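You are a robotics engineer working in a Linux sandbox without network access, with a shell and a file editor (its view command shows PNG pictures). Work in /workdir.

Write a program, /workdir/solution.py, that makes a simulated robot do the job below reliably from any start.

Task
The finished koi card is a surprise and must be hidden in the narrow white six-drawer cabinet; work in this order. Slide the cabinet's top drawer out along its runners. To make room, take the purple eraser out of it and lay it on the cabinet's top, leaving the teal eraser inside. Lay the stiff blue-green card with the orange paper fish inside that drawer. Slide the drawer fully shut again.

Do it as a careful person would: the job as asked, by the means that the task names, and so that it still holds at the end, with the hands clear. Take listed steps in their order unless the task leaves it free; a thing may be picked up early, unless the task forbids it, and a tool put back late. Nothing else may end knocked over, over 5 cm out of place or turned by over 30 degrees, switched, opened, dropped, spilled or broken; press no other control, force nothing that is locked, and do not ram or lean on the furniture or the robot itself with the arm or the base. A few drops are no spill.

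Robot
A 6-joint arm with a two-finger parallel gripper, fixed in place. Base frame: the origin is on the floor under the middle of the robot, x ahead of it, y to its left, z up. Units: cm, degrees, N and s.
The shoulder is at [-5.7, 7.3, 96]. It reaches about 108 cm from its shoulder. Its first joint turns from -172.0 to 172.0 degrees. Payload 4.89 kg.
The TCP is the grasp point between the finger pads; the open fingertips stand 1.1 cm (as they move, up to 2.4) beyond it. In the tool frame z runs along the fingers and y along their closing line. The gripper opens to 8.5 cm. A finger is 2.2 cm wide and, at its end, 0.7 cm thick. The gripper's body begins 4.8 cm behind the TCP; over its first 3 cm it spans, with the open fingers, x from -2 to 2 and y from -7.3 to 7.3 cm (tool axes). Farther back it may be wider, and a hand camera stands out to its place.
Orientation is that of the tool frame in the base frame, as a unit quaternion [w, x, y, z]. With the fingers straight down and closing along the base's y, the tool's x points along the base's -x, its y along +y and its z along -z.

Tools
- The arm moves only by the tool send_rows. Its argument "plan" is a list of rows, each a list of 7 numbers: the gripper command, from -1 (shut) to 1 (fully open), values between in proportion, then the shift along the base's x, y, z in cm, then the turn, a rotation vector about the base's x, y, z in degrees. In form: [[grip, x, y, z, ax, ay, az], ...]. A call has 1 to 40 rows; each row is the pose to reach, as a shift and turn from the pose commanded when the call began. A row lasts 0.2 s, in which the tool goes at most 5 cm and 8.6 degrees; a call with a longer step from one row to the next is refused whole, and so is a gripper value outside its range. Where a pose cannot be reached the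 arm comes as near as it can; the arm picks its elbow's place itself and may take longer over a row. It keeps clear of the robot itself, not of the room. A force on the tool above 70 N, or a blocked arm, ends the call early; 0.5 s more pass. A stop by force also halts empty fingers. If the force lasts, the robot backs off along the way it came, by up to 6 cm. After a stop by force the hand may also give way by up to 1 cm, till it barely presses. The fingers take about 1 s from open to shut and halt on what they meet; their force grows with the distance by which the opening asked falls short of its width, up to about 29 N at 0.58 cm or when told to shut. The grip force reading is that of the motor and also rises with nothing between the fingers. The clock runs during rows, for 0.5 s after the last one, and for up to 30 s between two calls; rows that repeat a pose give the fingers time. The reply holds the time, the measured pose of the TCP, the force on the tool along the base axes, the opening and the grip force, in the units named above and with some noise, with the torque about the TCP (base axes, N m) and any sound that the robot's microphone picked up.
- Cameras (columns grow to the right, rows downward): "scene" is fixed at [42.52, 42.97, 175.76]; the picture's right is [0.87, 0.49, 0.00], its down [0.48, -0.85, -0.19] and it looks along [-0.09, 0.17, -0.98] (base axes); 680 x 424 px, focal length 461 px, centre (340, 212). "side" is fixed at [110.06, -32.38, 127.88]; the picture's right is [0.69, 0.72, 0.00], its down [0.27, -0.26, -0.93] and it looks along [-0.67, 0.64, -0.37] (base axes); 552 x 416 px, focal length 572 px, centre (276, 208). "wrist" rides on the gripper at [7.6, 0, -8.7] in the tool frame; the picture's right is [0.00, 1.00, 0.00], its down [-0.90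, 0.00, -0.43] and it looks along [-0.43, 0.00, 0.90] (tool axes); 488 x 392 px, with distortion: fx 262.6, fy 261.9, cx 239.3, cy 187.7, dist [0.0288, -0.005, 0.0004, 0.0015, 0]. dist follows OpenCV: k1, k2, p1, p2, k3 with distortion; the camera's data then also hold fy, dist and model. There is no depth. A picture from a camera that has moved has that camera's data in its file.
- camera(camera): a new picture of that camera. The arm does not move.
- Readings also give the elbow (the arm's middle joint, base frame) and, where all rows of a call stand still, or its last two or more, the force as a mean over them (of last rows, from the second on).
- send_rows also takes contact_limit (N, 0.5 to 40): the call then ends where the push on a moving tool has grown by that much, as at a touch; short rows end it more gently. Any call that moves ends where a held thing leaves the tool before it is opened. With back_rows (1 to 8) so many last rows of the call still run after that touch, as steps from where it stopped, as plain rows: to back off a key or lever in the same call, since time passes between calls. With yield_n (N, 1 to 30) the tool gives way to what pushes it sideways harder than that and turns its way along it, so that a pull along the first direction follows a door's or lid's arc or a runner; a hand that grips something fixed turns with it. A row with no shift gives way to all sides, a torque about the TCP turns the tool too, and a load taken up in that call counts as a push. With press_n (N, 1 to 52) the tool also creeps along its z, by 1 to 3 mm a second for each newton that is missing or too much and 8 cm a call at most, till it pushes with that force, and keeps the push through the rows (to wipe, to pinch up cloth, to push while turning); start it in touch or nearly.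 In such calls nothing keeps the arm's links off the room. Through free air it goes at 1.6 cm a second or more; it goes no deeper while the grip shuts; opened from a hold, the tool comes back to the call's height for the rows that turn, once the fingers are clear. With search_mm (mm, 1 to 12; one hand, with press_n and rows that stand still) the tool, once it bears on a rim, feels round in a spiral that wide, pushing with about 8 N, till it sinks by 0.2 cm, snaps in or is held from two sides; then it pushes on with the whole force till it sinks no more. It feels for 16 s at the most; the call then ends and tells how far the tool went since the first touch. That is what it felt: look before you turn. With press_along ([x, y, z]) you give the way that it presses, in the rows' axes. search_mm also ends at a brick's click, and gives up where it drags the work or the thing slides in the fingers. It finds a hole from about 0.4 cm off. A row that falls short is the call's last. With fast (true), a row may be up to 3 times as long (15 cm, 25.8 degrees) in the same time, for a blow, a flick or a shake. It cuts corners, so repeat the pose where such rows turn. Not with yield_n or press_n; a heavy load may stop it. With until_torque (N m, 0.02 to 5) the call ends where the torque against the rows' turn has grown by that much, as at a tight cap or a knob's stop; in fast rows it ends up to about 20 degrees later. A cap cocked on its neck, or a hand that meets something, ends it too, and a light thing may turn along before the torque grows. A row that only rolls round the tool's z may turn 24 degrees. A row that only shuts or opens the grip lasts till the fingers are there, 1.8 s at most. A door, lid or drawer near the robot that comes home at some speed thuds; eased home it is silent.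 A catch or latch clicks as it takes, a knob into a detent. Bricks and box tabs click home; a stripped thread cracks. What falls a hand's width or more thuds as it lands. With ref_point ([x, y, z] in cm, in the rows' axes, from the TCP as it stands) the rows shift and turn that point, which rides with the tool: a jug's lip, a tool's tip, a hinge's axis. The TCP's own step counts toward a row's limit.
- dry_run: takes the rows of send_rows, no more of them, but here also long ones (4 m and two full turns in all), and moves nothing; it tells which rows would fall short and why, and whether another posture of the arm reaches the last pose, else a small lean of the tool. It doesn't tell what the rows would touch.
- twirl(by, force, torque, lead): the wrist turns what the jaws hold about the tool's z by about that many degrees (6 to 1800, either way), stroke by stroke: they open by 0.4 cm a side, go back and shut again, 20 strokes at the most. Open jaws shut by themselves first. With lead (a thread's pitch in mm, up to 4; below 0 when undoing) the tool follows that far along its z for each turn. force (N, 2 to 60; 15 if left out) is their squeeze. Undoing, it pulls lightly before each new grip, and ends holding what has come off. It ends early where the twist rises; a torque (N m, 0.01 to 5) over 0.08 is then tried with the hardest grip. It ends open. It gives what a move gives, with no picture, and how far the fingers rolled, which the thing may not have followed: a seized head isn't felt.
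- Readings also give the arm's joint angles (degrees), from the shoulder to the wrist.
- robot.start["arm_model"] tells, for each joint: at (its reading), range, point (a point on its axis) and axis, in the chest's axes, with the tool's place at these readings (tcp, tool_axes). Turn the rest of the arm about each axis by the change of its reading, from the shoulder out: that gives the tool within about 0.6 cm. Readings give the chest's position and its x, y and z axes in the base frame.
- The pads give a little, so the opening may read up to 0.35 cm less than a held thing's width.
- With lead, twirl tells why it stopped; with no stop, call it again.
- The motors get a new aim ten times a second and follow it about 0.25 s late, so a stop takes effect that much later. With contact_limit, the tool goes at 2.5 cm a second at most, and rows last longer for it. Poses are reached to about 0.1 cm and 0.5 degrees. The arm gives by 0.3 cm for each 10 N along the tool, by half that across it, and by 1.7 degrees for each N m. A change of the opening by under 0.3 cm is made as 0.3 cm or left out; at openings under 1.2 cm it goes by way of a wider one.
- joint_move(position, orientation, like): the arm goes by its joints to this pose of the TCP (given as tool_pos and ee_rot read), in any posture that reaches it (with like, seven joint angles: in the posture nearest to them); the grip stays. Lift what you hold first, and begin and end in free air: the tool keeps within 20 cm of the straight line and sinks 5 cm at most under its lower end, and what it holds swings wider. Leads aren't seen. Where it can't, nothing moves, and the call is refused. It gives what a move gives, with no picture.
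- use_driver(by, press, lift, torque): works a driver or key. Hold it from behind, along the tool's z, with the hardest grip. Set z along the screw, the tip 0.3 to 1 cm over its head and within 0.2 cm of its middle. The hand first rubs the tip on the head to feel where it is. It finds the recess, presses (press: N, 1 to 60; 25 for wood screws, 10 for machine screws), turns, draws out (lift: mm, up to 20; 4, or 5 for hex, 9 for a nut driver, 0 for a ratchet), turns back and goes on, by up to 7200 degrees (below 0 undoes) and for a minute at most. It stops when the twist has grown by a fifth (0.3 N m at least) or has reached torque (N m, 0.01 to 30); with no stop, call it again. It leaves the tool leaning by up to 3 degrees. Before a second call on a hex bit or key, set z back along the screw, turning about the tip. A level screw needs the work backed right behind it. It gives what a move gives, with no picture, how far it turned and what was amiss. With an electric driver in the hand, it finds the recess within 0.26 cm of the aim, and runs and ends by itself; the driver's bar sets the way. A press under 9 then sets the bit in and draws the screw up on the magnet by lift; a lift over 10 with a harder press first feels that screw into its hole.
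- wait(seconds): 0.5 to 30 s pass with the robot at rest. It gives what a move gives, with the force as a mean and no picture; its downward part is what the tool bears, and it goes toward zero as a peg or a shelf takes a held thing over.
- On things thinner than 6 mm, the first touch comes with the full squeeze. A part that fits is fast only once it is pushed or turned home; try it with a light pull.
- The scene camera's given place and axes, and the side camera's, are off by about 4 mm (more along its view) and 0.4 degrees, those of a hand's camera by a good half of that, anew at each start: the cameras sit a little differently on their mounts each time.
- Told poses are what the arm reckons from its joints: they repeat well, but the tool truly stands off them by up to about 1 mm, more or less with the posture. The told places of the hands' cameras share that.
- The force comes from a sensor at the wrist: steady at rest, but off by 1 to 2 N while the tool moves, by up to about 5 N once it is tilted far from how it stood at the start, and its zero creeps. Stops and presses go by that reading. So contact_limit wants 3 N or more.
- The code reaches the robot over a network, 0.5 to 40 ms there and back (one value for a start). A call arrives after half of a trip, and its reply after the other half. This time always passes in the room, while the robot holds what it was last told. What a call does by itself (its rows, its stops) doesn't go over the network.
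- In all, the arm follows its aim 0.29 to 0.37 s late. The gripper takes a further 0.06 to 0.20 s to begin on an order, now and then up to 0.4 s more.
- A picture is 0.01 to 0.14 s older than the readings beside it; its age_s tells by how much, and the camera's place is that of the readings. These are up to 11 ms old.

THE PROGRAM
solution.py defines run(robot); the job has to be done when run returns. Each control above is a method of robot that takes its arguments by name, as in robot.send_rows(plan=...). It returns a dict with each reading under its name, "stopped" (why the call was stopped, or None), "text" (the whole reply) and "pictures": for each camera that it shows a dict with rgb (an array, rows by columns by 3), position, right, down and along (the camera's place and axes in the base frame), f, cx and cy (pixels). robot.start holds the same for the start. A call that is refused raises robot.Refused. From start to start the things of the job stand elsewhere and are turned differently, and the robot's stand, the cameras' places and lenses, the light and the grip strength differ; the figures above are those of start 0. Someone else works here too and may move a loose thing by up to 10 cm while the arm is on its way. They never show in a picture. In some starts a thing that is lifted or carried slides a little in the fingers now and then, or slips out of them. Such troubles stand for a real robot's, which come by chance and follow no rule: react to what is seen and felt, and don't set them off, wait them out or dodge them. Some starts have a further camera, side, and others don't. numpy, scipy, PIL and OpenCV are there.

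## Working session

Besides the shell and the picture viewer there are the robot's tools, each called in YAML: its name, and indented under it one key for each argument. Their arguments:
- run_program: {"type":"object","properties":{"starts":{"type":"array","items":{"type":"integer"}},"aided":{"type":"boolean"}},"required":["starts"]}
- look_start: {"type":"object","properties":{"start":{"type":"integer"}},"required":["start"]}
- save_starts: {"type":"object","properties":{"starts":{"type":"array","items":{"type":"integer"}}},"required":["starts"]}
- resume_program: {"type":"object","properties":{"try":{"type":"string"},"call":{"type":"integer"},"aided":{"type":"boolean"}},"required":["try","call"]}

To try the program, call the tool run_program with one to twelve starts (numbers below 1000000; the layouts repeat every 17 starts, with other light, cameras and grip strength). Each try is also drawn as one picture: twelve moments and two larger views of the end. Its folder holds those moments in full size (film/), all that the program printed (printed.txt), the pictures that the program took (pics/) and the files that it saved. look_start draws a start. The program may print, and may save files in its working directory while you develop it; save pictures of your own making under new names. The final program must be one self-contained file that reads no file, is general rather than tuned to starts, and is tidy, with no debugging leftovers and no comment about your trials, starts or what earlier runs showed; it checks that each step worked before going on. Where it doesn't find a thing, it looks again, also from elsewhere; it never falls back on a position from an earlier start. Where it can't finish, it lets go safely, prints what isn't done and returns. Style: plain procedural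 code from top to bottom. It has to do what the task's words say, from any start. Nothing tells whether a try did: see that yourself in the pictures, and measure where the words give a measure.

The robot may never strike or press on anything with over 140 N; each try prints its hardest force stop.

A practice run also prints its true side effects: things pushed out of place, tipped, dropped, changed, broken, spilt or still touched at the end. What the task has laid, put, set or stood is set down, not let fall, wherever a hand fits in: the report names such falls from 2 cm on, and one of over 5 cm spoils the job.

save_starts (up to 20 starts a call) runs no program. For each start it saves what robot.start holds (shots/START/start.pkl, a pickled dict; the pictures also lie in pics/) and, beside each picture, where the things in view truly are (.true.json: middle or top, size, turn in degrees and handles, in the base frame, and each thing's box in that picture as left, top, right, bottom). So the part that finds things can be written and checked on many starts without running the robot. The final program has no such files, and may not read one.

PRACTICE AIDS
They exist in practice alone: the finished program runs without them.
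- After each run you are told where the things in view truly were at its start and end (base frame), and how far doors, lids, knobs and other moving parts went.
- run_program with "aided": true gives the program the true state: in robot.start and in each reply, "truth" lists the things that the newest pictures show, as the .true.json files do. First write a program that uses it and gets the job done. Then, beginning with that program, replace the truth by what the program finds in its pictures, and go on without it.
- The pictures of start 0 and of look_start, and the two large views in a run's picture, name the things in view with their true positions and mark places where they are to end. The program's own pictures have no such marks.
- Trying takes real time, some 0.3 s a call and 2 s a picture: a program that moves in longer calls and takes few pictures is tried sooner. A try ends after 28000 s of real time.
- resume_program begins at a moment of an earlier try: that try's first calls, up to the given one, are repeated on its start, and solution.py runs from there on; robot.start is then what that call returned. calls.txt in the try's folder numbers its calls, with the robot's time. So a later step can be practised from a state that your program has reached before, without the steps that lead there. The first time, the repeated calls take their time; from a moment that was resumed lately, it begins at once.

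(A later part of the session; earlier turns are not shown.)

```bash
cd /workdir && cat dev/p2_vision.py
```

```text
# ---------------------------------------------------------------- pictures

def project(picture, points):
    """Pixels of points in the cabinet's frame; points behind the camera fall outside the picture."""
    base = state['origin'] + np.asarray(points, float) @ state['axes'].T
    seen = (base - picture['position']) @ np.array([picture['right'], picture['down'], picture['along']]).T
    depth = np.maximum(seen[..., 2], 1e-3)
    x, y = np.clip(seen[..., 0] / depth, -2, 2), np.clip(seen[..., 1] / depth, -2, 2)
    k1, k2, p1, p2, k3 = picture.get('dist', np.zeros(5))
    r = x * x + y * y
    gain = 1 + k1 * r + k2 * r ** 2 + k3 * r ** 3
    column = picture['f'] * (x * gain + 2 * p1 * x * y + p2 * (r + 2 * x * x)) + picture['cx']
    row = picture.get('fy', picture['f']) * (y * gain + p1 * (r + 2 * y * y) + 2 * p2 * x * y) + picture['cy']
    return np.stack([column, row], -1)


def camera_place(picture):
    return from_base(np.asarray(picture['position'], float), np.eye(3))[0]


def plan_view(picture, z, xs, ys, step):
    """The picture laid onto the level plane at height z: its colours, where they are valid, and their places."""
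    x, y = np.meshgrid(np.arange(xs[0], xs[1], step), np.arange(ys[0], ys[1], step))
    pixels = project(picture, np.dstack([x, y, np.full_like(x, z)])).astype(np.float32)
    rgb = cv2.GaussianBlur(np.asarray(picture['rgb'], np.float32), (0, 0), 0.6)
    height, width = rgb.shape[:2]
    valid = ((pixels > 0.5) & (pixels < [width - 1.5, height - 1.5])).all(-1)
    rgb = cv2.remap(rgb, pixels[..., 0], pixels[..., 1], cv2.INTER_LINEAR, borderMode=cv2.BORDER_REPLICATE)
    return {'rgb': rgb + 4.0, 'valid': valid, 'x': x, 'y': y, 'step': step}


def sample(view, image, points):
    places = [(points[..., 1] - view['y'][0, 0]) / view['step'], (points[..., 0] - view['x'][0, 0]) / view['step']]
    return ndimage.map_coordinates(image.astype(np.float32), places, order=1, mode='nearest')


def brightness(view):
    return np.log(view['rgb'].mean(-1))


def balanced(view, region):
    """Red, green and blue as shares of the white that fills most of the region."""
    colours = view['rgb'][region & view['valid']]
    if len(colours) < 50:
        return np.zeros((3,) + region.shape, np.float32) + 1e-3
    level = colours.min(1)
    white = np.median(colours[level >= np.percentile(level, 60)], 0)
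    return np.moveaxis(view['rgb'] / white, -1, 0)


def rectangle_candidates(view, image, size, contrast):
    """For each turn, the best place of a rectangle whose inside is higher than its outside: (score, x, y, yaw)."""
    step = view['step']
    dy, dx = np.gradient(cv2.GaussianBlur(image.astype(np.float32), (0, 0), 1.0))
    inside = ndimage.binary_erosion(view['valid'], iterations=3)
    slope = (np.dstack([dx, dy]) * inside[..., None] * 2.8 / contrast).astype(np.float32)
    rows, columns = image.shape
    side = int(np.hypot(rows, columns))
    length, width = (int(round(s / step / 2)) for s in size)
    found = []
    for yaw in np.arange(0, 180, 2.0):
        axes = turn(Z, yaw)[:2, :2]
        shift = np.array([columns, rows]) / 2 - axes @ [side / 2, side / 2]
        turned = cv2.warpAffine(slope, np.column_stack([axes, shift]), (side, side),
                                flags=cv2.INTER_LINEAR | cv2.WARP_INVERSE_MAP)
        along, across = np.moveaxis(turned @ axes.astype(np.float32), -1, 0)
        score = np.zeros((side, side), np.float32)
        for sign in (1, -1):
            ends = np.clip(sign * along - np.abs(across), 0, 1)
            flanks = np.clip(sign * across - np.abs(along), 0, 1)
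            score += np.roll(cv2.blur(ends, (1, 2 * width + 1)), sign * length, 1) / 4
            score += np.roll(cv2.blur(flanks, (2 * length + 1, 1)), sign * width, 0) / 4
        row, column = np.unravel_index(score.argmax(), score.shape)
        place = (axes @ [column, row] + shift) * step + [view['x'][0, 0], view['y'][0, 0]]
        found.append((float(score.max()), place[0], place[1], yaw))
    return sorted(found, reverse=True)


def fit_rectangle(view, image, middle, yaw, size, contrast, reach):
    """Draw a rectangle onto the edges near it. Gives its middle, its yaw and the share seen of each side."""
    middle = np.array(middle, float)
    spread = np.linspace(-0.94, 0.94, 40)
    for span in np.geomspace(reach, 3 * view['step'], 4):
        offsets = np.arange(-span, span + 1e-6, view['step'] / 3)
        equations, misses, edges = [], [], []
        for side in range(4):
            normal, tangent = heading(yaw + 90 * side)[:2], heading(yaw + 90 * side + 90)[:2]
            along = spread * size[1 - side % 2] / 2
            points = middle + normal * size[side % 2] / 2 + along[:, None] * tangent
            probes = points[:, None] + offsets[:, None] * normal
            gap = 1.5 * view['step'] * normal
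            drop = sample(view, image, probes - gap) - sample(view, image, probes + gap)
            drop *= sample(view, view['valid'], probes + gap) * sample(view, view['valid'], probes - gap) > 0.99
            misses.append(offsets[drop.argmax(1)])
            edges.append(drop.max(1) > contrast / 2)
            equations.append(np.column_stack([np.tile(normal, (len(along), 1)), -along, np.ones_like(along)]))
        equations, misses, edges = np.vstack(equations), np.concatenate(misses), np.concatenate(edges)
        change = np.zeros(4)
        for scale in np.geomspace(span, 1.5 * view['step'], 8):
            weights = edges / (1 + ((misses - equations @ change) / scale) ** 2) ** 2
            change = np.linalg.solve(equations.T @ (weights[:, None] * equations) + np.diag([0.1, 0.1, 1, 3]),
                                     equations.T @ (weights * misses))
        middle, yaw = middle + change[:2], yaw + np.degrees(change[2])
    agree = edges & (np.abs(misses - equations @ change) < 2.5 * view['step'])
    return middle, yaw, agree.reshape(4, -1).mean(1)


def cabinet_guesses(picture):
    """Where the cabinet may stand, the likeliest first, as (origin, yaw) in the frame now in use."""
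    view = plan_view(picture, TOP_Z, (-130, 140), (-135, 135), 2.0)
    if view['valid'].sum() < 200:
        return []
    xs, ys = view['x'][view['valid']], view['y'][view['valid']]
    view = plan_view(picture, TOP_Z, (xs.min() - 10, xs.max() + 10), (ys.min() - 10, ys.max() + 10), 0.5)
    guesses = []
    for score, x, y, yaw in rectangle_candidates(view, brightness(view), (TOP_WIDTH, TOP_DEPTH), 0.15):
        middle = np.array([x, y, 0.0])
        if heading(yaw + 90) @ middle < 0:
            yaw += 180
        origin = middle - heading(yaw + 90) * TOP_DEPTH / 2
        new = all(np.linalg.norm(origin - o) > 5 or abs(wrap(yaw - a)) > 15 for o, a in guesses)
        if score > 0.25 and new and 45 < np.linalg.norm(origin) < 100:
            guesses.append((origin, yaw))
    return guesses[:3]


def whiteness(view, region):
    """High on white paint, low on whatever is darker or coloured; thin seams are wiped out."""
    level = ndimage.grey_closing(balanced(view, region).min(0), size=int(0.8 / view['step']) | 1)
    return np.clip(level, 0.62, 0.95)


def refine_cabinet(picture):
    """Set the cabinet's frame by the edges of its top. False if the front and both sides aren't there."""
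    view, on_top = top_view(picture, 0.0)
    middle, yaw, seen = fit_rectangle(view, whiteness(view, on_top), (0, TOP_DEPTH / 2), 0.0,
                                      (TOP_WIDTH, TOP_DEPTH), 0.08, 3.5)
    if seen[3] < 0.45 or min(seen[0], seen[2]) < 0.15:
        return False
    front = np.append(middle, 0) - heading(yaw + 90) * TOP_DEPTH / 2
    state['origin'], state['axes'] = to_base(front, turn(Z, yaw))
    return True


def blobs(view, mask):
    """The patches of a mask, the largest first: area, middle, yaw of the long side, length and width."""
    labels, count = ndimage.label(mask & view['valid'])
    found = []
    for index, window in enumerate(ndimage.find_objects(labels), 1):
        part = labels[window] == index
        area = part.sum() * view['step'] ** 2
        if area > 0.8:
            points = np.column_stack([view['x'][window][part], view['y'][window][part]]).astype(np.float32)
            middle, (length, width), yaw = cv2.minAreaRect(points)
            if width > length:
                length, width, yaw = width, length, yaw + 90
            found.append({'area': area, 'middle': np.array(middle), 'yaw': yaw, 'length': length, 'width': width})
    return sorted(found, key=lambda blob: -blob['area'])


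def top_view(picture, height):
    view = dict(plan_view(picture, TOP_Z + height, (-26, 26), (-10, RACK_Y + 2), 0.12), floor=TOP_Z)
    on_top = (np.abs(view['x']) < TOP_WIDTH / 2) & (view['y'] > 0) & (view['y'] < RACK_Y)
    return view, on_top


def drawer_view(picture, height):
    """A plan view inside the drawer, valid only where the line of sight passes under the cabinet's rail."""
    front, back = INNER_FRONT - state['drawer'], INNER_BACK - state['drawer']
    view = plan_view(picture, FLOOR_Z + height, (-INNER_X - 4, INNER_X + 4), (front - 4, back + 4), 0.1)
    view['floor'], eye = FLOOR_Z, camera_place(picture)
    for z in (RAIL_Z, TOP_Z):
        share = (z - FLOOR_Z - height) / (eye[2] - FLOOR_Z - height)
        view['valid'] &= view['y'] + share * (eye[1] - view['y']) < 0
    return view, (np.abs(view['x']) < INNER_X) & (view['y'] > front) & (view['y'] < back)


def card_tint(view, region):
    """How blue-green each place is."""
    red, green, blue = balanced(view, region)
    cool = np.maximum(green, blue)
    return np.clip((cool - red) / (cool + 0.1), 0, 0.3) * (green > red)


def find_card(view, region):
    """The card lying level in the view: its middle, and the yaw of its long axis, pointing to the fish."""
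    tint = card_tint(view, region)
    patches = [b for b in blobs(view, tint > 0.14) if b['area'] > 40]
    if not patches:
        return None
    size = (CARD_LENGTH, CARD_WIDTH)
    starts = [(patches[0]['middle'], patches[0]['yaw'] + extra) for extra in (0, 90)]
    middle, yaw, seen = max((fit_rectangle(view, tint, *start, size, 0.15, 2.0) for start in starts),
                            key=lambda fit: fit[2].sum())
    if seen.sum() < 2.6:
        coarse = dict({key: view[key][::3, ::3] for key in ('valid', 'x', 'y')}, step=3 * view['step'])
        _, x, y, yaw = rectangle_candidates(coarse, tint[::3, ::3], size, 0.15)[0]
        middle, yaw, seen = fit_rectangle(view, tint, (x, y), yaw, size, 0.15, 1.0)
    if seen.sum() < 2.0 or max(seen[0], seen[2]) < 0.4 or max(seen[1], seen[3]) < 0.4:
        return None
    red, green, blue = balanced(view, region)
    offsets = np.dstack([view['x'], view['y']]) - middle
    along, across = offsets @ heading(yaw)[:2], offsets @ heading(yaw + 90)[:2]
    fish = (np.abs(along) < 6.5) & (np.abs(across) < 2.5) & (red > 1.25 * green) & (red > 1.4 * blue) & view['valid']
    if fish.sum() * view['step'] ** 2 < 0.4:
        return None
    return {'middle': middle, 'yaw': wrap(yaw + (180 if along[fish].mean() < 0 else 0)), 'fish': abs(along[fish].mean())}


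def find_eraser(view, region, colour):
    """An eraser, found by its sleeve: its middle and the yaw from the sleeve to the bare rubber."""
    red, green, blue = balanced(view, region)
    if colour == 'purple':
        mask = (blue > 1.3 * green) & (red > 1.08 * green) & (blue > 0.95 * red) & (blue > 0.1)
    else:
        mask = (green > 1.35 * red) & (blue > 1.25 * red) & (blue < 1.3 * green) & (green > 0.06)
    mask = ndimage.binary_closing(ndimage.binary_opening(mask, iterations=1), iterations=4)
    for sleeve in blobs(view, mask):
        if 2.0 < sleeve['area'] < 17 and 2.6 < sleeve['length'] < 5.8 and sample(view, region, sleeve['middle'][None])[0]:
            break
    else:
        return None
    light = brightness(view)
    along, across = np.meshgrid(np.linspace(2.4, 3.7, 8), np.linspace(-0.6, 0.6, 5))
    signs = []
    for yaw in (sleeve['yaw'], sleeve['yaw'] + 180):
        def level(forward, aside):
            points = sleeve['middle'] + forward[..., None] * heading(yaw)[:2] + aside[..., None] * heading(yaw + 90)[:2]
            return sample(view, light, points)
        rim = np.linspace(1.1, 1.9, 5)[:, None] + 0 * along
        signs.append((level(along, across).mean() - (level(along, rim).min(0) + level(along, -rim).min(0)).mean() / 2, yaw))
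    yaw = max(signs)[1]
    return {'middle': sleeve['middle'] + 0.95 * heading(yaw)[:2], 'yaw': wrap(yaw), 'z': view['floor']}


def drawer_seen_out(picture):
    """How far the drawer stands out, by the bright upper edge of its front panel; None if that isn't seen."""
    view = plan_view(picture, PANEL_Z, (-13.5, 13.5), (-TRAVEL - 5, 8), 0.1)
    flanks = np.abs(view['x'][0]) > 7
    rows = view['valid'][:, flanks].all(1)
    if rows.sum() < 50:
        return None
    ys, profile = view['y'][rows, 0], np.median(view['rgb'].min(-1)[rows][:, flanks], 1)
    bright = np.flatnonzero(profile > 0.88 * profile.max())
    if bright[0] < 8:
        return None
    first = max(1, bright[0] - 15)
    return -ys[first + np.gradient(profile)[first:bright[0] + 2].argmax()]
```

```bash
cd /workdir && cat dev/p3_motion.py
```

```text
# ---------------------------------------------------------------- the hand, the arm and the room

def fingertip(opening):
    """How far the fingertips stand beyond the TCP."""
    return np.sqrt(5.75 ** 2 - (opening / 2 - 0.55) ** 2) - 3.3


def rod(start, end, radius=0.0):
    """A row of spheres (x, y, z, radius) between two points."""
    count = int(np.linalg.norm(np.subtract(end, start)) / max(0.7, radius / 2)) + 2
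    return np.column_stack([np.linspace(start, end, count), np.full(count, radius)])


@functools.cache
def hand_shape(opening):
    """The hand as spheres in the tool's frame."""
    tip, half = fingertip(opening), opening / 2
    swing = 0.8 * (1 - opening / 8.5)
    knuckle_y, knuckle_z = 3.06 + 3.17 * np.cos(swing - 0.12), -8.5 + 3.17 * np.sin(swing - 0.12)
    parts = [rod((0, 0, -12), (0, 0, -26), 4.0), rod((8.2, 0, -9.9), (8.4, 0, -9.9), 2.2),
             rod((4, 0, -12.3), (7, 0, -11), 1.0)]
    for x, y in itertools.product((1, -1), repeat=2):
        parts += [rod((1.1 * x, half * y, tip), (1.1 * x, (half + 0.7) * y, tip)),
                  rod((0, half * y, tip), (0.6 * x, half * y, tip)),
                  rod((1.1 * x, half * y, tip - 0.6), (1.1 * x, half * y, tip - 1.8)),
                  rod((1.2 * x, (half + 1.45) * y, tip - 0.7), (1.4 * x, (half + 1.45) * y, tip - 4.0)),
                  rod((0.8 * x, (half + 2.5) * y, tip - 5.0), (1.2 * x, knuckle_y * y, knuckle_z), 0.7),
                  rod((2.0 * x, (half + 1.0) * y, tip - 4.5), (2.0 * x, 1.5 * y, -8.0)),
                  rod((3.8 * x, 0, -9.8), (2.7 * x, 2.7 * y, -9.8)), rod((2.7 * x, 2.7 * y, -9.8), (0, 4.4 * y, -9.5)),
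                  rod((-4.6 + 0.7 * x, 1.9 * y, -8.0), (-4.6 + 0.7 * x, 1.9 * y, -12.3))]
    return np.vstack(parts)


def placed(shape, point, axes):
    return np.column_stack([point + shape[:, :3] @ axes.T, shape[:, 3]])


def box(xs, ys, zs):
    """An upright box as its middle, its half sizes and its yaw."""
    ends = np.array([xs, ys, zs], float)
    return np.concatenate([ends.mean(1), np.abs(ends[:, 1] - ends[:, 0]) / 2, [0.0]])


def thing_box(thing, z, length, width, height):
    return np.array([*thing['middle'], z + height / 2, length / 2, width / 2, height / 2, thing['yaw']])


def eraser_box(eraser):
    return thing_box(eraser, eraser['z'], ERASER_LENGTH, ERASER_WIDTH, ERASER_THICK)


def eraser_shape(eraser):
    spheres = rod((-2.1, 0, ERASER_THICK / 2), (2.1, 0, ERASER_THICK / 2), ERASER_WIDTH / 2)
    return placed(spheres, np.append(eraser['middle'], eraser['z']), turn(Z, eraser['yaw']))


def card_box(card):
    return thing_box(card, TOP_Z, CARD_LENGTH, CARD_WIDTH, CARD_THICK)


def furniture():
    """What the hand and the arm keep clear of, without the surfaces that they work on."""
    out, half = state['drawer'], TOP_WIDTH / 2
    boxes = [box((-half, half), (0, 0.6), (RAIL_Z, TOP_Z - 0.9)),
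             box((10.5, 14.5), (-1.5, 0), (RAIL_Z - 0.3, TOP_Z - 0.3)),               # the lock
             box((-half, half), (RACK_Y, TOP_DEPTH), (TOP_Z, TOP_Z + 6)),
             box((-14.8, 14.8), (-out, INNER_FRONT - out), (58, PANEL_Z)),
             box((-INNER_X, INNER_X), (INNER_BACK - out, TOP_DEPTH), (58, WALL_Z)),
             box((22.5, 100), (-80, TOP_DEPTH), (0, 78)), box((31, 100), (-30, TOP_DEPTH), (78, 100))]  # the desk
    for side in (1, -1):
        boxes += [box((side * INNER_X, side * (INNER_X + 0.7)), (-out, INNER_BACK - out), (58, WALL_Z)),
                  box((side * 14.7, side * half), (0, TOP_DEPTH), (0, TOP_Z - 0.9))]
    return boxes


def cabinet_top():
    return box((-TOP_WIDTH / 2, TOP_WIDTH / 2), (0, TOP_DEPTH), (RAIL_Z, TOP_Z))


def gaps(spheres, boxes):
    """The gap between each sphere and the nearest box."""
    boxes = np.array(boxes)
    cos, sin = np.cos(np.radians(boxes[:, 6])), np.sin(np.radians(boxes[:, 6]))
    x, y, z = np.moveaxis(spheres[:, None, :3] - boxes[:, :3], -1, 0)
    beyond = np.abs(np.stack([x * cos + y * sin, y * cos - x * sin, z], -1)) - boxes[:, 3:6]
    distance = np.linalg.norm(np.maximum(beyond, 0), axis=-1) + np.minimum(beyond.max(-1), 0)
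    return distance.min(1) - spheres[:, 3]


def clearance(shape, poses, boxes):
    return gaps(np.vstack([placed(shape, *pose) for pose in poses]), boxes).min()


def arm_at(joints):
    """For these joint angles: the tool's pose, and each joint's point and axis, in the base frame."""
    model = state['arm']
    axes, shift, points, directions = np.eye(3), np.array(state['chest'], float), [], []
    rotations = Rotation.from_rotvec(np.radians(joints - model['at'])[:, None] * model['axis']).as_matrix()
    for point, axis, rotation in zip(model['point'], model['axis'], rotations):
        points.append(shift + axes @ point)
        directions.append(axes @ axis)
        axes = axes @ rotation
        shift = points[-1] - axes @ point
    return shift + axes @ model['tcp'], axes @ model['tool_axes'].T, np.array(points), np.array(directions)


def arm_heading(point):
    """The heading, in the cabinet's frame, of the arm as it reaches for this point."""
    x, y, _ = point - from_base(state['arm']['point'][0] + state['chest'], np.eye(3))[0]
    return np.degrees(np.arctan2(y, x) - np.arcsin(min(1.0, 13.3 / np.hypot(x, y))))


def solve_arm(point, axes, wrist_over=False):
    """Joint angles for a pose, or None. With wrist_over, the wrist lies above a level hand instead of under it."""
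    swing = wrap(arm_heading(point) + np.degrees(np.arctan2(state['axes'][1, 0], state['axes'][0, 0])))
    joints = np.array([swing, 45, 0, 95, 30, -60, 0] if wrist_over else [swing, 45, 0, 95, 150, 80, 0], float)
    point, axes = to_base(point, axes)
    twist = arm_at(joints)[1].T @ axes
    joints[6] = np.degrees(np.arctan2(twist[1, 0] - twist[0, 1], twist[0, 0] + twist[1, 1]))
    low, high = state['arm']['range'].T
    for _ in range(40):
        tcp, tool, points, directions = arm_at(joints)
        miss = np.concatenate([point - tcp, 20 * np.radians(rotation_between(tool, axes))])
        if np.linalg.norm(miss) < 0.05:
            free = joints[3] > 12 and abs(joints[6]) < high[6] - 8 and (joints[5] < -12 if wrist_over else joints[5] > 12)
            return joints if free else None
        jacobian = np.vstack([np.cross(directions, tcp - points).T, 20 * directions.T])
        change = np.degrees(jacobian.T @ np.linalg.solve(jacobian @ jacobian.T + np.eye(6), miss))
        joints = joints + change * min(1.0, 25 / np.abs(change).max())
        joints[6] = wrap(joints[6])
        joints[:6] = np.clip(joints[:6], low[:6], high[:6])
    return None


def arm_fits(poses, wrist_over=False):
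    """Whether the arm reaches these poses with its forearm and wrist clear of the furniture."""
    for pose in poses:
        joints = solve_arm(*pose, wrist_over)
        if joints is None:
            return False
        _, _, points, directions = arm_at(joints)
        elbow, forearm, wrist = (from_base(p, np.eye(3))[0] for p in points[3:6])
        inward = (wrist - forearm) / np.linalg.norm(wrist - forearm)
        link = state['axes'].T @ directions[5]
        spheres = np.vstack([rod(elbow, forearm, 4.5), rod(forearm - 2 * inward, wrist, 4.5),
                             rod(wrist - 2.5 * link, wrist + 2.5 * link, 4.2)])
        if gaps(spheres, furniture() + [cabinet_top()]).min() < 1.0:
            return False
    return True


# ---------------------------------------------------------------- moving

def tool_pose():
    w, x, y, z = state['reading']['ee_rot']
    return from_base(np.array(state['reading']['tool_pos'], float), Rotation.from_quat([x, y, z, w]).as_matrix())


def opening_now():
    return state['reading']['gripper_width']


def lean_and_closing(point, axes):
    """A pose's lean from straight down, and its closing heading counted within the wrist's range."""
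    normal = np.cross(-Z, axes[:, 2])
    lean = normal / max(np.linalg.norm(normal), 1e-9) * np.degrees(np.arccos(np.clip(-axes[2, 2], -1, 1)))
    closing = turn(lean, -1) @ axes[:, 1]
    middle = arm_heading(point) + (270 if state['wrist_over'] else 90)
    return lean, middle + wrap(np.degrees(np.arctan2(closing[1], closing[0])) - middle)


def path_through(poses, step, degrees):
    """Poses along straight lines through the given ones, no farther apart than the step and the turn."""
    path = []
    for start, end in zip(poses, poses[1:]):
        (lean0, closing0), (lean1, closing1) = lean_and_closing(*start), lean_and_closing(*end)
        angle = np.linalg.norm(lean1 - lean0) + abs(closing1 - closing0)
        count = max(1, int(np.ceil(max(np.linalg.norm(end[0] - start[0]) / step, angle / degrees))))
        for share in np.arange(1, count + 1) / count:
            axes = turn(lean0 + share * (lean1 - lean0), 1) @ fingers_down(closing0 + share * (closing1 - closing0))
            path.append((start[0] + share * (end[0] - start[0]), axes))
    return path


def rows_for(path):
    point, axes = tool_pose()
    grip = state['opening'] / 4.25 - 1
    return [[float(value) for value in (grip, *(state['axes'] @ (p - point)), *(state['axes'] @ rotation_between(axes, a)))]
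            for p, a in path]


def move(robot, poses, opening=None, step=3.0, degrees=6.0, **options):
    """Go through the poses. True if the last one was reached and nothing ended the call."""
    if opening is not None:
        state['opening'] = opening
    path = path_through([tool_pose()] + list(poses), step, degrees)
    while path:
        start = tool_pose()[1]
        count = sum(1 for _ in itertools.takewhile(
            lambda pose: np.linalg.norm(rotation_between(start, pose[1])) < 150, path[:38]))
        part, path = path[:max(count, 1)], path[max(count, 1):]
        state['reading'] = robot.send_rows(plan=rows_for(part + part[-1:]), **options)
        if state['reading']['stopped'] or np.linalg.norm(tool_pose()[0] - part[-1][0]) > 1.0:
            return False
    return True


def shift(robot, offset, **options):
    point, axes = tool_pose()
    return move(robot, [(point + offset, axes)], **options)


def set_grip(robot, opening, **options):
    state['opening'] = opening
    state['reading'] = robot.send_rows(plan=rows_for([tool_pose()] * 4), **options)


def in_reach(robot, poses):
    """Whether the robot itself says that it can go through these poses from where it is."""
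    path = []
    for start, end in zip([tool_pose()] + poses, poses):
        path += path_through([start, end], 25.0, 60.0)
    return 'every row is in reach' in robot.dry_run(plan=rows_for(path))['text']


def raised(point):
    return np.append(point[:2], max(point[2], CLEAR_Z))


def way_to(point, axes):
    """Up, across above the cabinet and down to a pose."""
    here, now = tool_pose()
    return [(raised(here), now), (raised(point), axes), (point, axes)]


def travel(robot, point, axes, opening=None, wrist_over=False):
    """A move through free air, to a pose with the wrist in the given posture."""
    if state['wrist_over'] != wrist_over:
        swing_wrist(robot, wrist_over)
    way = way_to(point, axes)
    if move(robot, way, opening):
        return True
    return not state['reading']['stopped'] and move(robot, [(raised(tool_pose()[0]) * [1, 1, 0] + CLEAR_Z * Z, tool_pose()[1])] + way[1:])


def swing_wrist(robot, over):
    """Change the wrist's posture by two moves of the joints, high above the drawer and with an empty hand."""
    point, pitches = np.array([0.0, -14.0, 98.0]), {False: 80, True: 30}
    move(robot, way_to(point, reaching(90, pitches[not over]))[:2])
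    start, end = np.array(state['reading']['joint angles'], float), solve_arm(point, reaching(90, pitches[over]), over)
    if end is None:
        raise GiveUp('the wrist has no room to swing over')
    for joints in ((start + end) / 2, end):
        position, axes = arm_at(joints)[:2]
        x, y, z, w = Rotation.from_matrix(axes).as_quat()
        state['reading'] = robot.joint_move(position=position.tolist(), orientation=[w, x, y, z], like=joints.tolist())
    state['wrist_over'] = state['reading']['joint angles'][5] < 0
    if state['wrist_over'] != over:
        raise GiveUp('the wrist did not swing over')


def look(robot, camera='wrist'):
    return robot.camera(camera=camera)['pictures'][camera]
```

```bash
cd /workdir && cat dev/p4_task.py
```

```text
# ---------------------------------------------------------------- looking round

def look_at_top(robot):
    travel(robot, np.array([0.0, 1.0, 100.0]), fingers_down(180), 8.5)
    return look(robot)


def look_in_drawer(robot):
    travel(robot, np.array([0.0, -21.0, 94.0]), turn(X, -8) @ fingers_down(180), 8.5)
    return look(robot)


def other_views(robot, y):
    """Pictures of the cabinet round this y, by the fixed camera and by the hand's camera from several places."""
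    yield look(robot, 'scene')
    for x, back, z, lean, closing in ((7, 4, 96, 0, 180), (-7, 4, 96, 0, 180), (0, 12, 88, 15, 180), (-4, 0, 100, 0, 90)):
        travel(robot, np.array([x, min(y - back, 4.0), z], float), turn(X, lean) @ fingers_down(closing), 8.5)
        yield look(robot)


def find_cabinet(robot):
    for swing in (0, -30, 55, -50):
        state['origin'], state['axes'] = np.zeros(3), np.eye(3)
        if swing:
            point, axes = tool_pose()
            aside = turn(Z, swing) @ np.append(point[:2] * 48 / np.linalg.norm(point[:2]), 104)
            travel(robot, aside, turn(Z, swing) @ axes)
        picture = look(robot, 'scene')
        for origin, yaw in cabinet_guesses(picture):
            state['origin'], state['axes'] = origin, turn(Z, yaw)
            if swing == 0 and find_card(*top_view(picture, CARD_THICK)) is None:
                continue
            close = look_at_top(robot)
            if refine_cabinet(close) and refine_cabinet(close):
                state['card'] = find_card(*top_view(close, CARD_THICK))
                return
    raise GiveUp('the cabinet was not found')


def card_on_top(robot):
    """The card as it now lies on the cabinet, or None. Also notes where the purple eraser lies there."""
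    picture = look_at_top(robot)
    state['eraser'] = find_eraser(*top_view(picture, ERASER_THICK / 2), 'purple')
    state['card'] = find_card(*top_view(picture, CARD_THICK))
    if state['card'] is not None and state['card']['middle'][1] < 0:
        state['card'] = None
    return state['card']


def note_drawer(picture):
    """Note how far the drawer is out and where the teal eraser lies in it."""
    out = drawer_seen_out(picture)
    if out is not None and abs(out - state['drawer']) > 0.8:
        state['drawer'] = min(max(out, 0.0), TRAVEL)
    state['teal'] = find_eraser(*drawer_view(picture, ERASER_THICK / 2), 'teal') or state['teal']


# ---------------------------------------------------------------- the drawer

def handle_pose(out, lean, pitch=None):
    """The grip on the handle: flat near the cabinet, steeper near the robot."""
    if pitch is None:
        pitch = np.interp(out, (4, 24), (46, 65))
    axes = reaching(90, pitch) @ turn(Y, lean)
    return HANDLE - out * Y - 0.8 * axes[:, 2], axes


def way_off_handle(out, lean):
    point, axes = handle_pose(out, lean)
    back = point - np.interp(out, (4, 24), (9.0, 2.6)) * axes[:, 2]
    return [(back, axes), (back + 6 * Z, axes), (np.array([0.0, max(back[1], -28.0), CLEAR_Z]), axes)]


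def handle_path(start, end, lean):
    return [handle_pose(out, lean) for out in np.linspace(start, end, 8)]


def choose_lean(robot, out):
    """The least sideways lean of the hand with which the arm clears its own stand when the drawer is out."""
    while out > 20:
        for lean in (0, 10, 18, 26):
            path = handle_path(0, out, lean) + way_off_handle(out, lean)
            if arm_fits(path[:1]) and in_reach(robot, path):
                return lean, out
        out -= 3
    raise GiveUp('the arm cannot follow the drawer')


def take_handle(robot, lean):
    way = way_off_handle(state['drawer'], lean)
    travel(robot, *way[2], 3.2)
    move(robot, [way[1], way[0]], step=2.0)
    if move(robot, [handle_pose(state['drawer'], lean)], step=0.5, contact_limit=8):
        set_grip(robot, 0.0, yield_n=4)
        if 0.7 < opening_now() < 1.8:
            return True
    leave_handle(robot, lean)
    return False


def leave_handle(robot, lean):
    set_grip(robot, 3.2)
    way = way_off_handle(state['drawer'], lean)
    offset = tool_pose()[0] - handle_pose(state['drawer'], lean)[0]
    move(robot, [(way[0][0] + np.clip(offset, -1, 1), way[0][1])], step=1.0)
    move(robot, way[1:], step=2.0)


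def slide_drawer(robot, out, lean, limit, step):
    """With the handle in the hand, slide the drawer till it is so far out or resists. True if it got there."""
    offset = tool_pose()[0] - handle_pose(state['drawer'], lean)[0]
    path = [(point + offset, axes) for point, axes in handle_path(state['drawer'], out, lean)[1:]]
    arrived = move(robot, path, step=step, contact_limit=limit)
    point, axes = tool_pose()
    state['drawer'] = HANDLE[1] - (point - offset + 0.8 * axes[:, 2])[1]
    return arrived


def open_drawer(robot):
    state['lean'], out = choose_lean(robot, TRAVEL - 0.3)
    for _ in range(4):
        if take_handle(robot, state['lean']):
            if state['drawer'] < 0.5:
                slide_drawer(robot, -1.0, state['lean'], 6, 0.15)
                state['drawer'], state['shut_at'] = 0.0, tool_pose()[0][1]
            if slide_drawer(robot, out - 1.5, state['lean'], 25, 0.8):
                if not slide_drawer(robot, out, state['lean'], 10, 0.2) and state['drawer'] < out - 0.6:
                    slide_drawer(robot, out, state['lean'], 14, 0.2)
            leave_handle(robot, state['lean'])
        if state['drawer'] < 15:
            picture = look_at_top(robot)
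            if state['drawer'] < 0.5:
                refine_cabinet(picture)
        else:
            picture = look_in_drawer(robot)
        note_drawer(picture)
        if state['drawer'] > out - 2.0:
            return picture
    raise GiveUp('the drawer did not come out')


def shut_drawer(robot):
    for _ in range(4):
        home = False
        if take_handle(robot, state['lean']):
            if state['drawer'] < 2.0 or slide_drawer(robot, 1.5, state['lean'], 20, 0.8):
                resisted = not slide_drawer(robot, -1.2, state['lean'], 12, 0.15)
                home = resisted and tool_pose()[0][1] > state['shut_at'] - 0.3
            leave_handle(robot, state['lean'])
        seen = drawer_seen_out(look_at_top(robot) if state['drawer'] < 15 else look_in_drawer(robot))
        if home and (seen is None or seen < 0.4):
            return
        if seen is not None:
            state['drawer'] = max(seen, 0.0)
    raise GiveUp('the drawer did not shut')


# ---------------------------------------------------------------- the eraser

def pads_round(place, z, axes, opening, width):
    """The TCP with the pads' lowest part round a place on a surface at height z, and the tips just off that surface."""
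    height = 0.25 - min((hand_shape(each)[:, :3] @ axes[2]).min() for each in (opening, width))
    pad = np.array([(x, 0, fingertip(width) - back) for x in np.linspace(-1.1, 1.1, 9) for back in np.linspace(0, 2, 9)])
    pad = pad @ axes.T
    low = pad[pad[:, 2] < max(ERASER_THICK - height, pad[:, 2].min() + 0.1)]
    return np.append(place - low[:, :2].mean(0), z + height)


def eraser_grips():
    """Ways to grip an eraser, the plainest first. Closing and offset count from the eraser's long axis."""
    grips = []
    for closing, pitch in itertools.product(range(0, 360, 15), (0, 12, -12, 24, -24, 35, -35, 44, -44, 53, -53, 62, -62)):
        skew = abs(wrap(closing - 90, 180))
        openings = (4.6, 3.6) if skew <= 15 else (5.6, 4.6) if skew <= 30 else (8.3, 7.2)
        offsets, rolls = ((0, 1, -1, 1.8, -1.8), (0, 10, -10)) if skew <= 30 else ((0,), (0, 4, -4))
        for offset, roll, opening in itertools.product(offsets, rolls, openings):
            cost = min(skew / 12, 5) + abs(offset) + abs(pitch) / 16 + abs(roll) / 4 + 2 * (opening != openings[0])
            grips.append({'cost': cost, 'closing': closing, 'offset': offset, 'pitch': pitch, 'roll': roll,
                          'opening': opening, 'width': ERASER_WIDTH if skew <= 60 else ERASER_LENGTH})
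    return sorted(grips, key=lambda grip: grip['cost'])


def ways_down(eraser, grip, boxes):
    """The free ways down to the eraser with this grip, straight or by way of the drawer's middle, and their room."""
    axes = fingers_down(eraser['yaw'] + grip['closing']) @ turn(X, grip['roll']) @ turn(Y, grip['pitch'])
    place = eraser['middle'] + grip['offset'] * heading(eraser['yaw'])[:2]
    point = pads_round(place, eraser['z'], axes, grip['opening'], grip['width'])
    shape = hand_shape(grip['opening'])
    if clearance(shape, [(point, axes)], boxes) < 0.1 or clearance(shape, [(point, axes)], [eraser_box(eraser)]) < 0.45:
        return
    body = eraser_shape(eraser)
    held = np.column_stack([(body[:, :3] - point) @ axes, body[:, 3]])
    hover = point + axes[:, 2] * 1.8 / axes[2, 2]
    inward = np.zeros(3)
    if eraser['z'] < TOP_Z:
        inward[:2] = np.clip(place, (-6, 10 - state['drawer']), (6, -11)) - place
    for shaft in (hover, hover + inward / 2, hover + inward):
        way = [(np.append(shaft[:2], CLEAR_Z), axes), (shaft, axes), (hover, axes), (point, axes)]
        path = path_through(way, 1.2, 10)
        room = min(clearance(shape, path, boxes), clearance(held, path[:-2], boxes) + 0.3)
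        if room > 0.1:
            yield way, room
        if room > 1.2:
            return


def plan_eraser_grip(robot, eraser, others):
    """The plainest grip that leaves the hand and the arm room, with its way down to the eraser; or None."""
    boxes = furniture() + [cabinet_top()] * (eraser['z'] < TOP_Z) + others
    options = []
    for grip in eraser_grips() + [{'cost': np.inf}]:
        options.sort(key=lambda option: option['cost'])
        while options and options[0]['cost'] <= grip['cost']:
            best = options.pop(0)
            way = best['way']
            if arm_fits(way[::-1], best['over']) and (best['over'] or in_reach(robot, way_to(*way[0]) + way[1:])):
                return best
        if grip['cost'] < np.inf:
            options += [dict(grip, cost=grip['cost'] + 12 * max(0.0, 1.2 - room) + 4 * over, way=way, over=over)
                        for way, room in ways_down(eraser, grip, boxes) for over in (False, True)]
    return None


def eraser_in(picture, z):
    view = top_view if z == TOP_Z else drawer_view
    return find_eraser(*view(picture, ERASER_THICK / 2), 'purple')


def pick_eraser(robot, eraser, grip):
    """True if the eraser is in the hand, lifted clear of the drawer."""
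    high, shaft, hover, (point, axes) = grip['way']
    travel(robot, *high, grip['opening'], grip['over'])
    low = (shaft[0] + 3 * Z, axes)
    ready = move(robot, [(np.append(shaft[0][:2], max(low[0][2], 74.0)), axes)], step=2.0)
    ready = ready and move(robot, [shaft, hover], step=1.0, contact_limit=7)
    seen = eraser_in(look(robot), eraser['z']) if ready else None
    if seen is not None:
        moved = (seen['middle'] - 0.95 * heading(seen['yaw'])[:2]) - (eraser['middle'] - 0.95 * heading(eraser['yaw'])[:2])
        across = heading(eraser['yaw'] + 90)
        if np.linalg.norm(moved) < 1.2 and abs(wrap(seen['yaw'] - eraser['yaw'], 180)) < 15:
            point = point + across * (across[:2] @ moved)
            if not move(robot, [(point, axes)], step=0.3, contact_limit=4):
                shift(robot, 0.15 * Z)
            if tool_pose()[0][2] < point[2] + 0.65:
                set_grip(robot, 0.0)
    holding = state['opening'] == 0 and 0.7 < opening_now() < grip['opening'] - 0.3
    if not holding and state['opening'] == 0:
        set_grip(robot, grip['opening'])
    state['held_at'] = tool_pose()[0][2] - eraser['z']
    top = (np.append(shaft[0][:2], TOP_Z + 1.8 + state['held_at']), axes)
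    way = [hover, shaft, top] if ready else [(np.append(tool_pose()[0][:2], top[0][2]), axes)]
    return move(robot, way, step=1.2) and holding and opening_now() > 0.7


def plan_eraser_place(grip, card):
    """A pose that sets the held eraser on the cabinet's top, well inside its edges and out of the card's way."""
    here = tool_pose()
    closing = lean_and_closing(*here)[1]
    routes = [route_boxes(route) for route in card_routes(card, [])[:25]] if card else []
    spots = []
    for x, y in itertools.product(np.arange(-11.0, 11.1, 2.0), np.arange(6.0, 22.1, 2.0)):
        sphere = np.array([[x, y, TOP_Z, 4.2]])
        room = max((gaps(sphere, boxes)[0] for boxes in routes), default=2.0)
        spots.append((-min(room, 2.0) + 0.04 * np.hypot(x, y - 13), x, y))
    shape = hand_shape(grip['opening'])
    for _, x, y in sorted(spots):
        for change in (0, 30, -30, 60, -60, 90, -90, 130, -130, 180):
            axes = fingers_down(closing + change) @ turn(Y, grip['pitch'])
            point = pads_round(np.array([x, y]), TOP_Z, axes, grip['opening'], grip['width'])
            point[2] = TOP_Z + state['held_at']
            above = (point + 1.8 * Z, axes)
            if arm_fits([above, (point, axes), (point + 6 * Z, axes)], grip['over']):
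                path = path_through([here, above], 3.0, 15.0)
                if clearance(shape, path + [(point, axes)], furniture()) > 0.8 and arm_fits(path[::3], grip['over']):
                    return point, axes
    raise GiveUp('no place for the eraser is in reach')


def lay_eraser(robot, grip):
    point, axes = plan_eraser_place(grip, state['card'])
    if move(robot, [(point + 1.8 * Z, axes)], step=1.5, degrees=5.0) and opening_now() > 0.7:
        move(robot, [(point - 0.5 * Z, axes)], step=0.2, contact_limit=3.5)
    set_grip(robot, grip['opening'])
    shift(robot, 3 * Z, step=1.0)


def seek_eraser(robot, picture):
    """The purple eraser, in the drawer or else on the cabinet."""
    eraser = eraser_in(picture, FLOOR_Z)
    if eraser is None:
        card_on_top(robot)
        eraser = state['eraser']
    if eraser is None:
        for picture in itertools.chain(other_views(robot, -14), other_views(robot, 12)):
            eraser = eraser_in(picture, FLOOR_Z) or eraser_in(picture, TOP_Z)
            if eraser is not None:
                break
        else:
            raise GiveUp('the purple eraser was not found')
    return eraser


def lies_well(eraser, card):
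    """Whether the eraser lies wholly on the cabinet's top and off the card."""
    if eraser is None or eraser['z'] < TOP_Z:
        return False
    ends = eraser_shape(eraser)
    inside = np.abs(ends[:, 0]).max() < TOP_WIDTH / 2 - 1.1 and ends[:, 1].min() > 1.1
    return inside and (card is None or gaps(ends, [card_box(card)]).min() > -0.2)


def take_out_eraser(robot, picture):
    for _ in range(7):
        eraser = seek_eraser(robot, picture)
        if lies_well(eraser, state['card']):
            return
        others = [eraser_box(state['teal'])] if state['teal'] else []
        if state['card'] and eraser['z'] < TOP_Z:
            others.append(card_box(state['card']))
        grip = plan_eraser_grip(robot, eraser, others)
        if grip is None:
            raise GiveUp('the hand has no room to grip the purple eraser')
        if pick_eraser(robot, eraser, grip):
            lay_eraser(robot, grip)
            card_on_top(robot)
            if lies_well(state['eraser'], state['card']):
                return
        picture = look_in_drawer(robot)
        note_drawer(picture)
    raise GiveUp('the purple eraser could not be laid on the cabinet')


# ---------------------------------------------------------------- sliding the card to the edge

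def route_boxes(route):
    return [card_box({'middle': place[:2], 'yaw': place[2]}) for place in route]


def card_outline(place):
    corners = [(x * CARD_LENGTH / 2, y * CARD_WIDTH / 2, 0) for x, y in ((1, 1), (-1, 1), (-1, -1), (1, -1), (1, 1))]
    outline = np.vstack([rod(start, end) for start, end in zip(corners, corners[1:])])
    return placed(outline, np.append(place[:2], TOP_Z + 0.2), turn(Z, place[2]))


def card_routes(card, boxes):
    """Routes of (x, y, yaw) that bring a long side of the card to the front edge, the best first."""
    start, change = card['middle'], wrap(-card['yaw'], 180)
    boxes = boxes + [box((-TOP_WIDTH / 2, TOP_WIDTH / 2), (RACK_Y, TOP_DEPTH), (TOP_Z, TOP_Z + 2))]
    wanted = min(1.2, gaps(card_outline([*start, card['yaw']]), boxes).min())
    shares = np.linspace(0, 1, 13)
    routes = []
    for x, (first, last) in itertools.product((-8.5, -5.0, -1.5, 2.0, 5.0), ((0, 1), (0.5, 1), (0, 0.5))):
        end = np.array([x, 5.5])
        for via in ((start + end) / 2, np.array([x, start[1]]), np.array([start[0], end[1]])):
            places = [np.interp(shares, (0, 0.5, 1), (start[k], via[k], end[k])) for k in (0, 1)]
            route = np.column_stack(places + [card['yaw'] + change * np.interp(shares, (first, last), (0, 1))])
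            route = np.vstack([route, [x, CARD_WIDTH / 2 - OVERHANG, route[-1, 2]]])
            room = gaps(np.vstack([card_outline(place) for place in route]), boxes).min()
            length = np.linalg.norm(via - start) + np.linalg.norm(end - via)
            routes.append((30 * max(0.0, wanted - room) + length + 0.3 * abs(x + 2), len(routes), route))
    return [route for _, _, route in sorted(routes)]


def plan_press(card, route):
    """Poses with both fingertips on the card, off the fish and over the cabinet, that take it along the route."""
    tips = np.array([(x * 1.2, y * 2.6, 0) for x in (-1, 1) for y in (-1, -0.6, 0.6, 1)])
    fish = box((card['fish'] - 2.6, card['fish'] + 2.8), (-1.8, 1.8), (-1, 1))
    change = route[-1, 2] - route[0, 2]
    easy = arm_heading(np.append(card['middle'], 0)) + 90 - change / 3
    options = []
    for along, across, skew, pitch in itertools.product(np.arange(-4, 5.1, 1.0), np.arange(-4, 4.1, 0.5),
                                                        (0, 25, -25, 50, -50, 75, -75, 100), (0, 18, 32, 45)):
        options.append((np.hypot(along, across) + abs(skew) / 25 + pitch / 8, along, across, skew, pitch))
    shape = hand_shape(3.6)
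    for _, along, across, skew, pitch in sorted(options):
        on_card = (along, across, 0) + tips @ turn(Z, easy + skew - 90 - card['yaw']).T
        if (np.abs(on_card[:, :2]) > (CARD_LENGTH / 2 - 0.6, CARD_WIDTH / 2 - 0.6)).any():
            continue
        if gaps(np.column_stack([on_card, np.zeros(len(tips))]), [fish]).min() < 0.8:
            continue
        on_top = np.vstack([np.append(place[:2], 0) + on_card @ turn(Z, place[2]).T for place in route])
        if np.abs(on_top[:, 0]).max() > TOP_WIDTH / 2 - 0.8 or on_top[:, 1].min() < 0.8:
            continue
        poses = []
        for place in route:
            closing = easy + skew + place[2] - card['yaw']
            axes = fingers_down(closing) @ turn(Y, -pitch) if pitch < 35 else fingers_down(closing - 180) @ turn(Y, pitch)
            lowest = np.array([-1.1 * np.sign(round(axes[2, 0], 3)), 0, fingertip(3.6)])
            spot = np.append(place[:2], TOP_Z + CARD_THICK) + turn(Z, place[2]) @ (along, across, 0)
            poses.append((spot - axes @ lowest, axes))
        if arm_fits([poses[0], (raised(poses[0][0]), poses[0][1])] + poses[2::3] + poses[-1:]):
            if clearance(shape, poses, furniture()) > 0.8:
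                return poses
    return None


def still_there(card, picture):
    """Whether a close picture shows the card's colour where the card was, and nowhere else on the cabinet."""
    view, on_top = top_view(picture, CARD_THICK)
    seen = find_card(view, on_top)
    if seen is not None:
        return np.linalg.norm(seen['middle'] - card['middle']) < 1.2 and abs(wrap(seen['yaw'] - card['yaw'])) < 10
    tinted = (card_tint(view, on_top) > 0.14) & view['valid'] & on_top
    places = np.column_stack([view['x'][tinted], view['y'][tinted], np.full(tinted.sum(), TOP_Z), np.zeros(tinted.sum())])
    return tinted.sum() * view['step'] ** 2 > 20 and np.mean(gaps(places, [card_box(card)]) < 1.0) > 0.97


def circling(poses):
    """The path through the poses with small circles laid over it: the card turns only while it slides."""
    path = path_through(poses, 0.7, 2.0)
    if np.linalg.norm(rotation_between(poses[0][1], poses[-1][1])) < 10:
        return path
    count = len(path)
    return [(point + min(1.0, (k + 1) / 2, (count - 1 - k) / 2) * heading(60 * k), axes) for k, (point, axes) in enumerate(path)]


def drag_card(robot, card, poses):
    """Press the fingertips on the card and draw it through the poses, unless it has been moved meanwhile."""
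    point, axes = poses[0]
    if not travel(robot, point + 5 * Z, axes, 8.5) or not still_there(card, look(robot)):
        return
    set_grip(robot, 3.6)
    move(robot, [(point + 1.2 * Z, axes)], step=1.5)
    touched = not move(robot, [(point - 0.6 * Z, axes)], step=0.2, contact_limit=4)
    rise = (tool_pose()[0] - point)[2]
    if touched and abs(rise) < 0.5:
        move(robot, circling([(p + rise * Z, a) for p, a in poses]), step=2.0, press_n=10, press_along=[0, 0, -1])
    shift(robot, 3 * Z, step=0.8)


def overhang(card):
    return CARD_WIDTH / 2 - card['middle'][1]


def lined_up(card, degrees):
    return abs(wrap(card['yaw'], 180)) < degrees and -10.0 < card['middle'][0] < 6.5


def ready_to_pinch(card):
    return lined_up(card, 7) and abs(overhang(card) - OVERHANG) < 0.5


def slide_card(robot, card):
    """One stroke toward the front edge: first into line with it, then over it."""
    if lined_up(card, 15) and card['middle'][1] < 7.5:
        end = [np.clip(card['middle'][0], -8.5, 5.0), CARD_WIDTH / 2 - OVERHANG, card['yaw'] + wrap(-card['yaw'], 180)]
        routes = [np.linspace([*card['middle'], card['yaw']], end, 5)]
    else:
        routes = [route[:-1] for route in card_routes(card, [eraser_box(state['eraser'])] if state['eraser'] else [])[:2]]
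        routes.append(np.column_stack([routes[0][:7, :2], np.full(7, card['yaw'])]))
    for route in routes:
        poses = plan_press(card, route)
        if poses is not None:
            return drag_card(robot, card, poses)
    raise GiveUp('the card is out of reach')


# ---------------------------------------------------------------- laying the card in the drawer

def pinch_depth(card):
    return min(overhang(card) - TIP_GAP, 3.2)


def holds_card():
    return state['opening'] == 0 and 0.12 < opening_now() < 0.9


def pinch_card(robot, card):
    """Pinch the overhanging side from the front. True if the card is between the fingers."""
    travel(robot, np.array([card['middle'][0] + 5, -5.0, 86.0]), reaching(90, 55), 8.5, True)
    if not still_there(card, look(robot)):
        return False
    direction, depth = 90 + wrap(card['yaw'], 180), pinch_depth(card)
    axes = reaching(direction, 8)
    far = np.append(card['middle'], TOP_Z + CARD_THICK / 2) + heading(direction) * CARD_WIDTH / 2
    point = far - axes[:, 2] * (CARD_WIDTH - depth + fingertip(0)) + 0.1 * Z
    before = point - (depth + 1.5) * Y - 0.6 * Z
    move(robot, [(before + 7 * Z, axes), (before + 2 * Z, axes)], 5.0, step=2.0)
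    if move(robot, [(before, axes), (point - 0.6 * Z, axes), (point, axes)], step=0.5, contact_limit=5):
        set_grip(robot, 2.0)
        set_grip(robot, 0.0)
        if holds_card():
            return True
        set_grip(robot, 5.0)
    move(robot, [(before, axes), (before + 7 * Z, axes)], step=1.0)
    return False


def laying_poses(middle, direction, pitch, depth):
    """Poses that stand the card's far side on the drawer's floor and lower its near side on the lower finger."""
    forward = heading(direction)
    far = np.append(middle, FLOOR_Z) + forward * CARD_WIDTH / 2

    def under_edge(slope, inside, opening):
        axes = reaching(direction, pitch)
        edge = far - CARD_WIDTH * reaching(direction, slope)[:, 2]
        return edge + axes[:, 2] * (inside - fingertip(opening)) + axes[:, 1] * opening / 2, axes

    last = np.degrees(np.arcsin((0.85 + 1.8 * np.sin(np.radians(pitch))) / CARD_WIDTH))
    poses = [under_edge(pitch, depth, CARD_THICK)]
    poses += [under_edge(*values, 4.0) for values in np.linspace((pitch - 10, depth), (last, 1.8), 4)]
    point, axes = poses[-1]
    corner = np.array([0, -2.0, fingertip(4.0)])
    steeper = reaching(direction, pitch + 12)
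    return poses + [(point + axes @ corner - 2.8 * forward - 0.1 * Z - steeper @ corner, steeper)]


def plan_laying(depth):
    teal = [eraser_box(state['teal'])] if state['teal'] else []
    front, back = INNER_FRONT - state['drawer'], -1.5
    options = itertools.product((0, 45, 90), (45, 55, 65), np.arange(-6.0, 6.1, 1.0), np.arange(front + 7, back - 6, 1.0))
    best = None
    for direction, pitch, x, y in sorted(options, key=lambda o: o[0] / 45 + (o[1] - 45) / 5 + abs(o[2] - 4) / 4 + abs(o[3] - front - 11) / 4):
        outline = card_outline((x, y, direction + 90)) - [0, 0, TOP_Z - FLOOR_Z, 0]
        room = min(INNER_X - np.abs(outline[:, 0]).max(), outline[:, 1].min() - front, back - outline[:, 1].max())
        if teal:
            under = np.append(state['teal']['middle'], [TOP_Z, 0])[None]
            room = min(room, gaps(outline, teal).min(), gaps(under, route_boxes([(x, y, direction + 90)]))[0] * 5)
        if best is not None and room <= best[0]:
            continue
        poses = laying_poses(np.array([x, y]), direction, pitch, depth)
        rising = [(point + height * Z, axes) for point, axes in (poses[0], poses[-1]) for height in (3, 6, 9, 12)]
        room = min(room, clearance(hand_shape(4.0), poses + rising, furniture() + [cabinet_top()] + teal) + 1.0)
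        if (best is None or room > best[0]) and arm_fits(poses + rising[3::4], True):
            best = room, poses
            if room >= 2.0:
                break
    if best is None or best[0] < 0.3:
        raise GiveUp('the drawer has no room for the card')
    return best[1]


def lay_card(robot, poses):
    """Carry the pinched card along the drawer's middle, lower it and let go. Ends early if it leaves the fingers."""
    start, level = tool_pose()
    point, axes = poses[0]
    central = point - X * (point + 7.0 * axes[:, 2])[0]
    way = [(start + 2 * Z, level), (np.array([0.0, -15.0, 77.0]), reaching(90, 15)),
           (central + (PANEL_Z + 1.5 - FLOOR_Z) * Z, axes)]
    if move(robot, way, step=1.2, degrees=4.0) and holds_card():
        if move(robot, [(central + 4.5 * Z, axes), (point + 1.6 * Z, axes)], step=0.8, contact_limit=5):
            move(robot, [(point - 0.8 * Z, axes)], step=0.15, contact_limit=3)
    rise = (tool_pose()[0] - point)[2]
    if holds_card() and rise < 2.0:
        farther = np.clip(rise, -0.5, 1.0) * axes[:, 2] * [1, 1, 0] / -axes[2, 2]
        poses = [(p + farther, a) for p, a in poses]
        set_grip(robot, 1.6)
        move(robot, poses[1:2], 4.0, step=0.2)
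        move(robot, poses[2:], step=0.4, degrees=2.0, contact_limit=8)
        shift(robot, 5 * Z, step=1.0)


def card_in_drawer(picture):
    return find_card(*drawer_view(picture, CARD_THICK))


def hide_card(robot):
    card = state['card'] or card_on_top(robot)
    for _ in range(12):
        if card is None:
            raise GiveUp('the card was not found')
        if not ready_to_pinch(card):
            slide_card(robot, card)
            card = card_on_top(robot)
            continue
        note_drawer(look_in_drawer(robot))
        poses = plan_laying(pinch_depth(card))
        if pinch_card(robot, card):
            lay_card(robot, poses)
            picture = look_in_drawer(robot)
            if card_in_drawer(picture) is not None:
                return note_drawer(picture)
        card = card_on_top(robot)
    raise GiveUp('the card could not be laid in the drawer')


# ---------------------------------------------------------------- the job

def run(robot):
    state.clear()
    state.update(origin=np.zeros(3), axes=np.eye(3), reading=robot.start, opening=8.5, wrist_over=False,
                 chest=np.array(robot.start['chest position'], float),
                 arm={key: np.array(value, float) for key, value in robot.start['arm_model'].items()},
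                 drawer=0.0, card=None, eraser=None, teal=None)
    try:
        find_cabinet(robot)
        picture = open_drawer(robot)
        take_out_eraser(robot, picture)
        hide_card(robot)
        shut_drawer(robot)
        print('Done: the eraser lies on the cabinet and the card is shut in the top drawer.')
    except GiveUp as reason:
        print('Not done:', reason)
```

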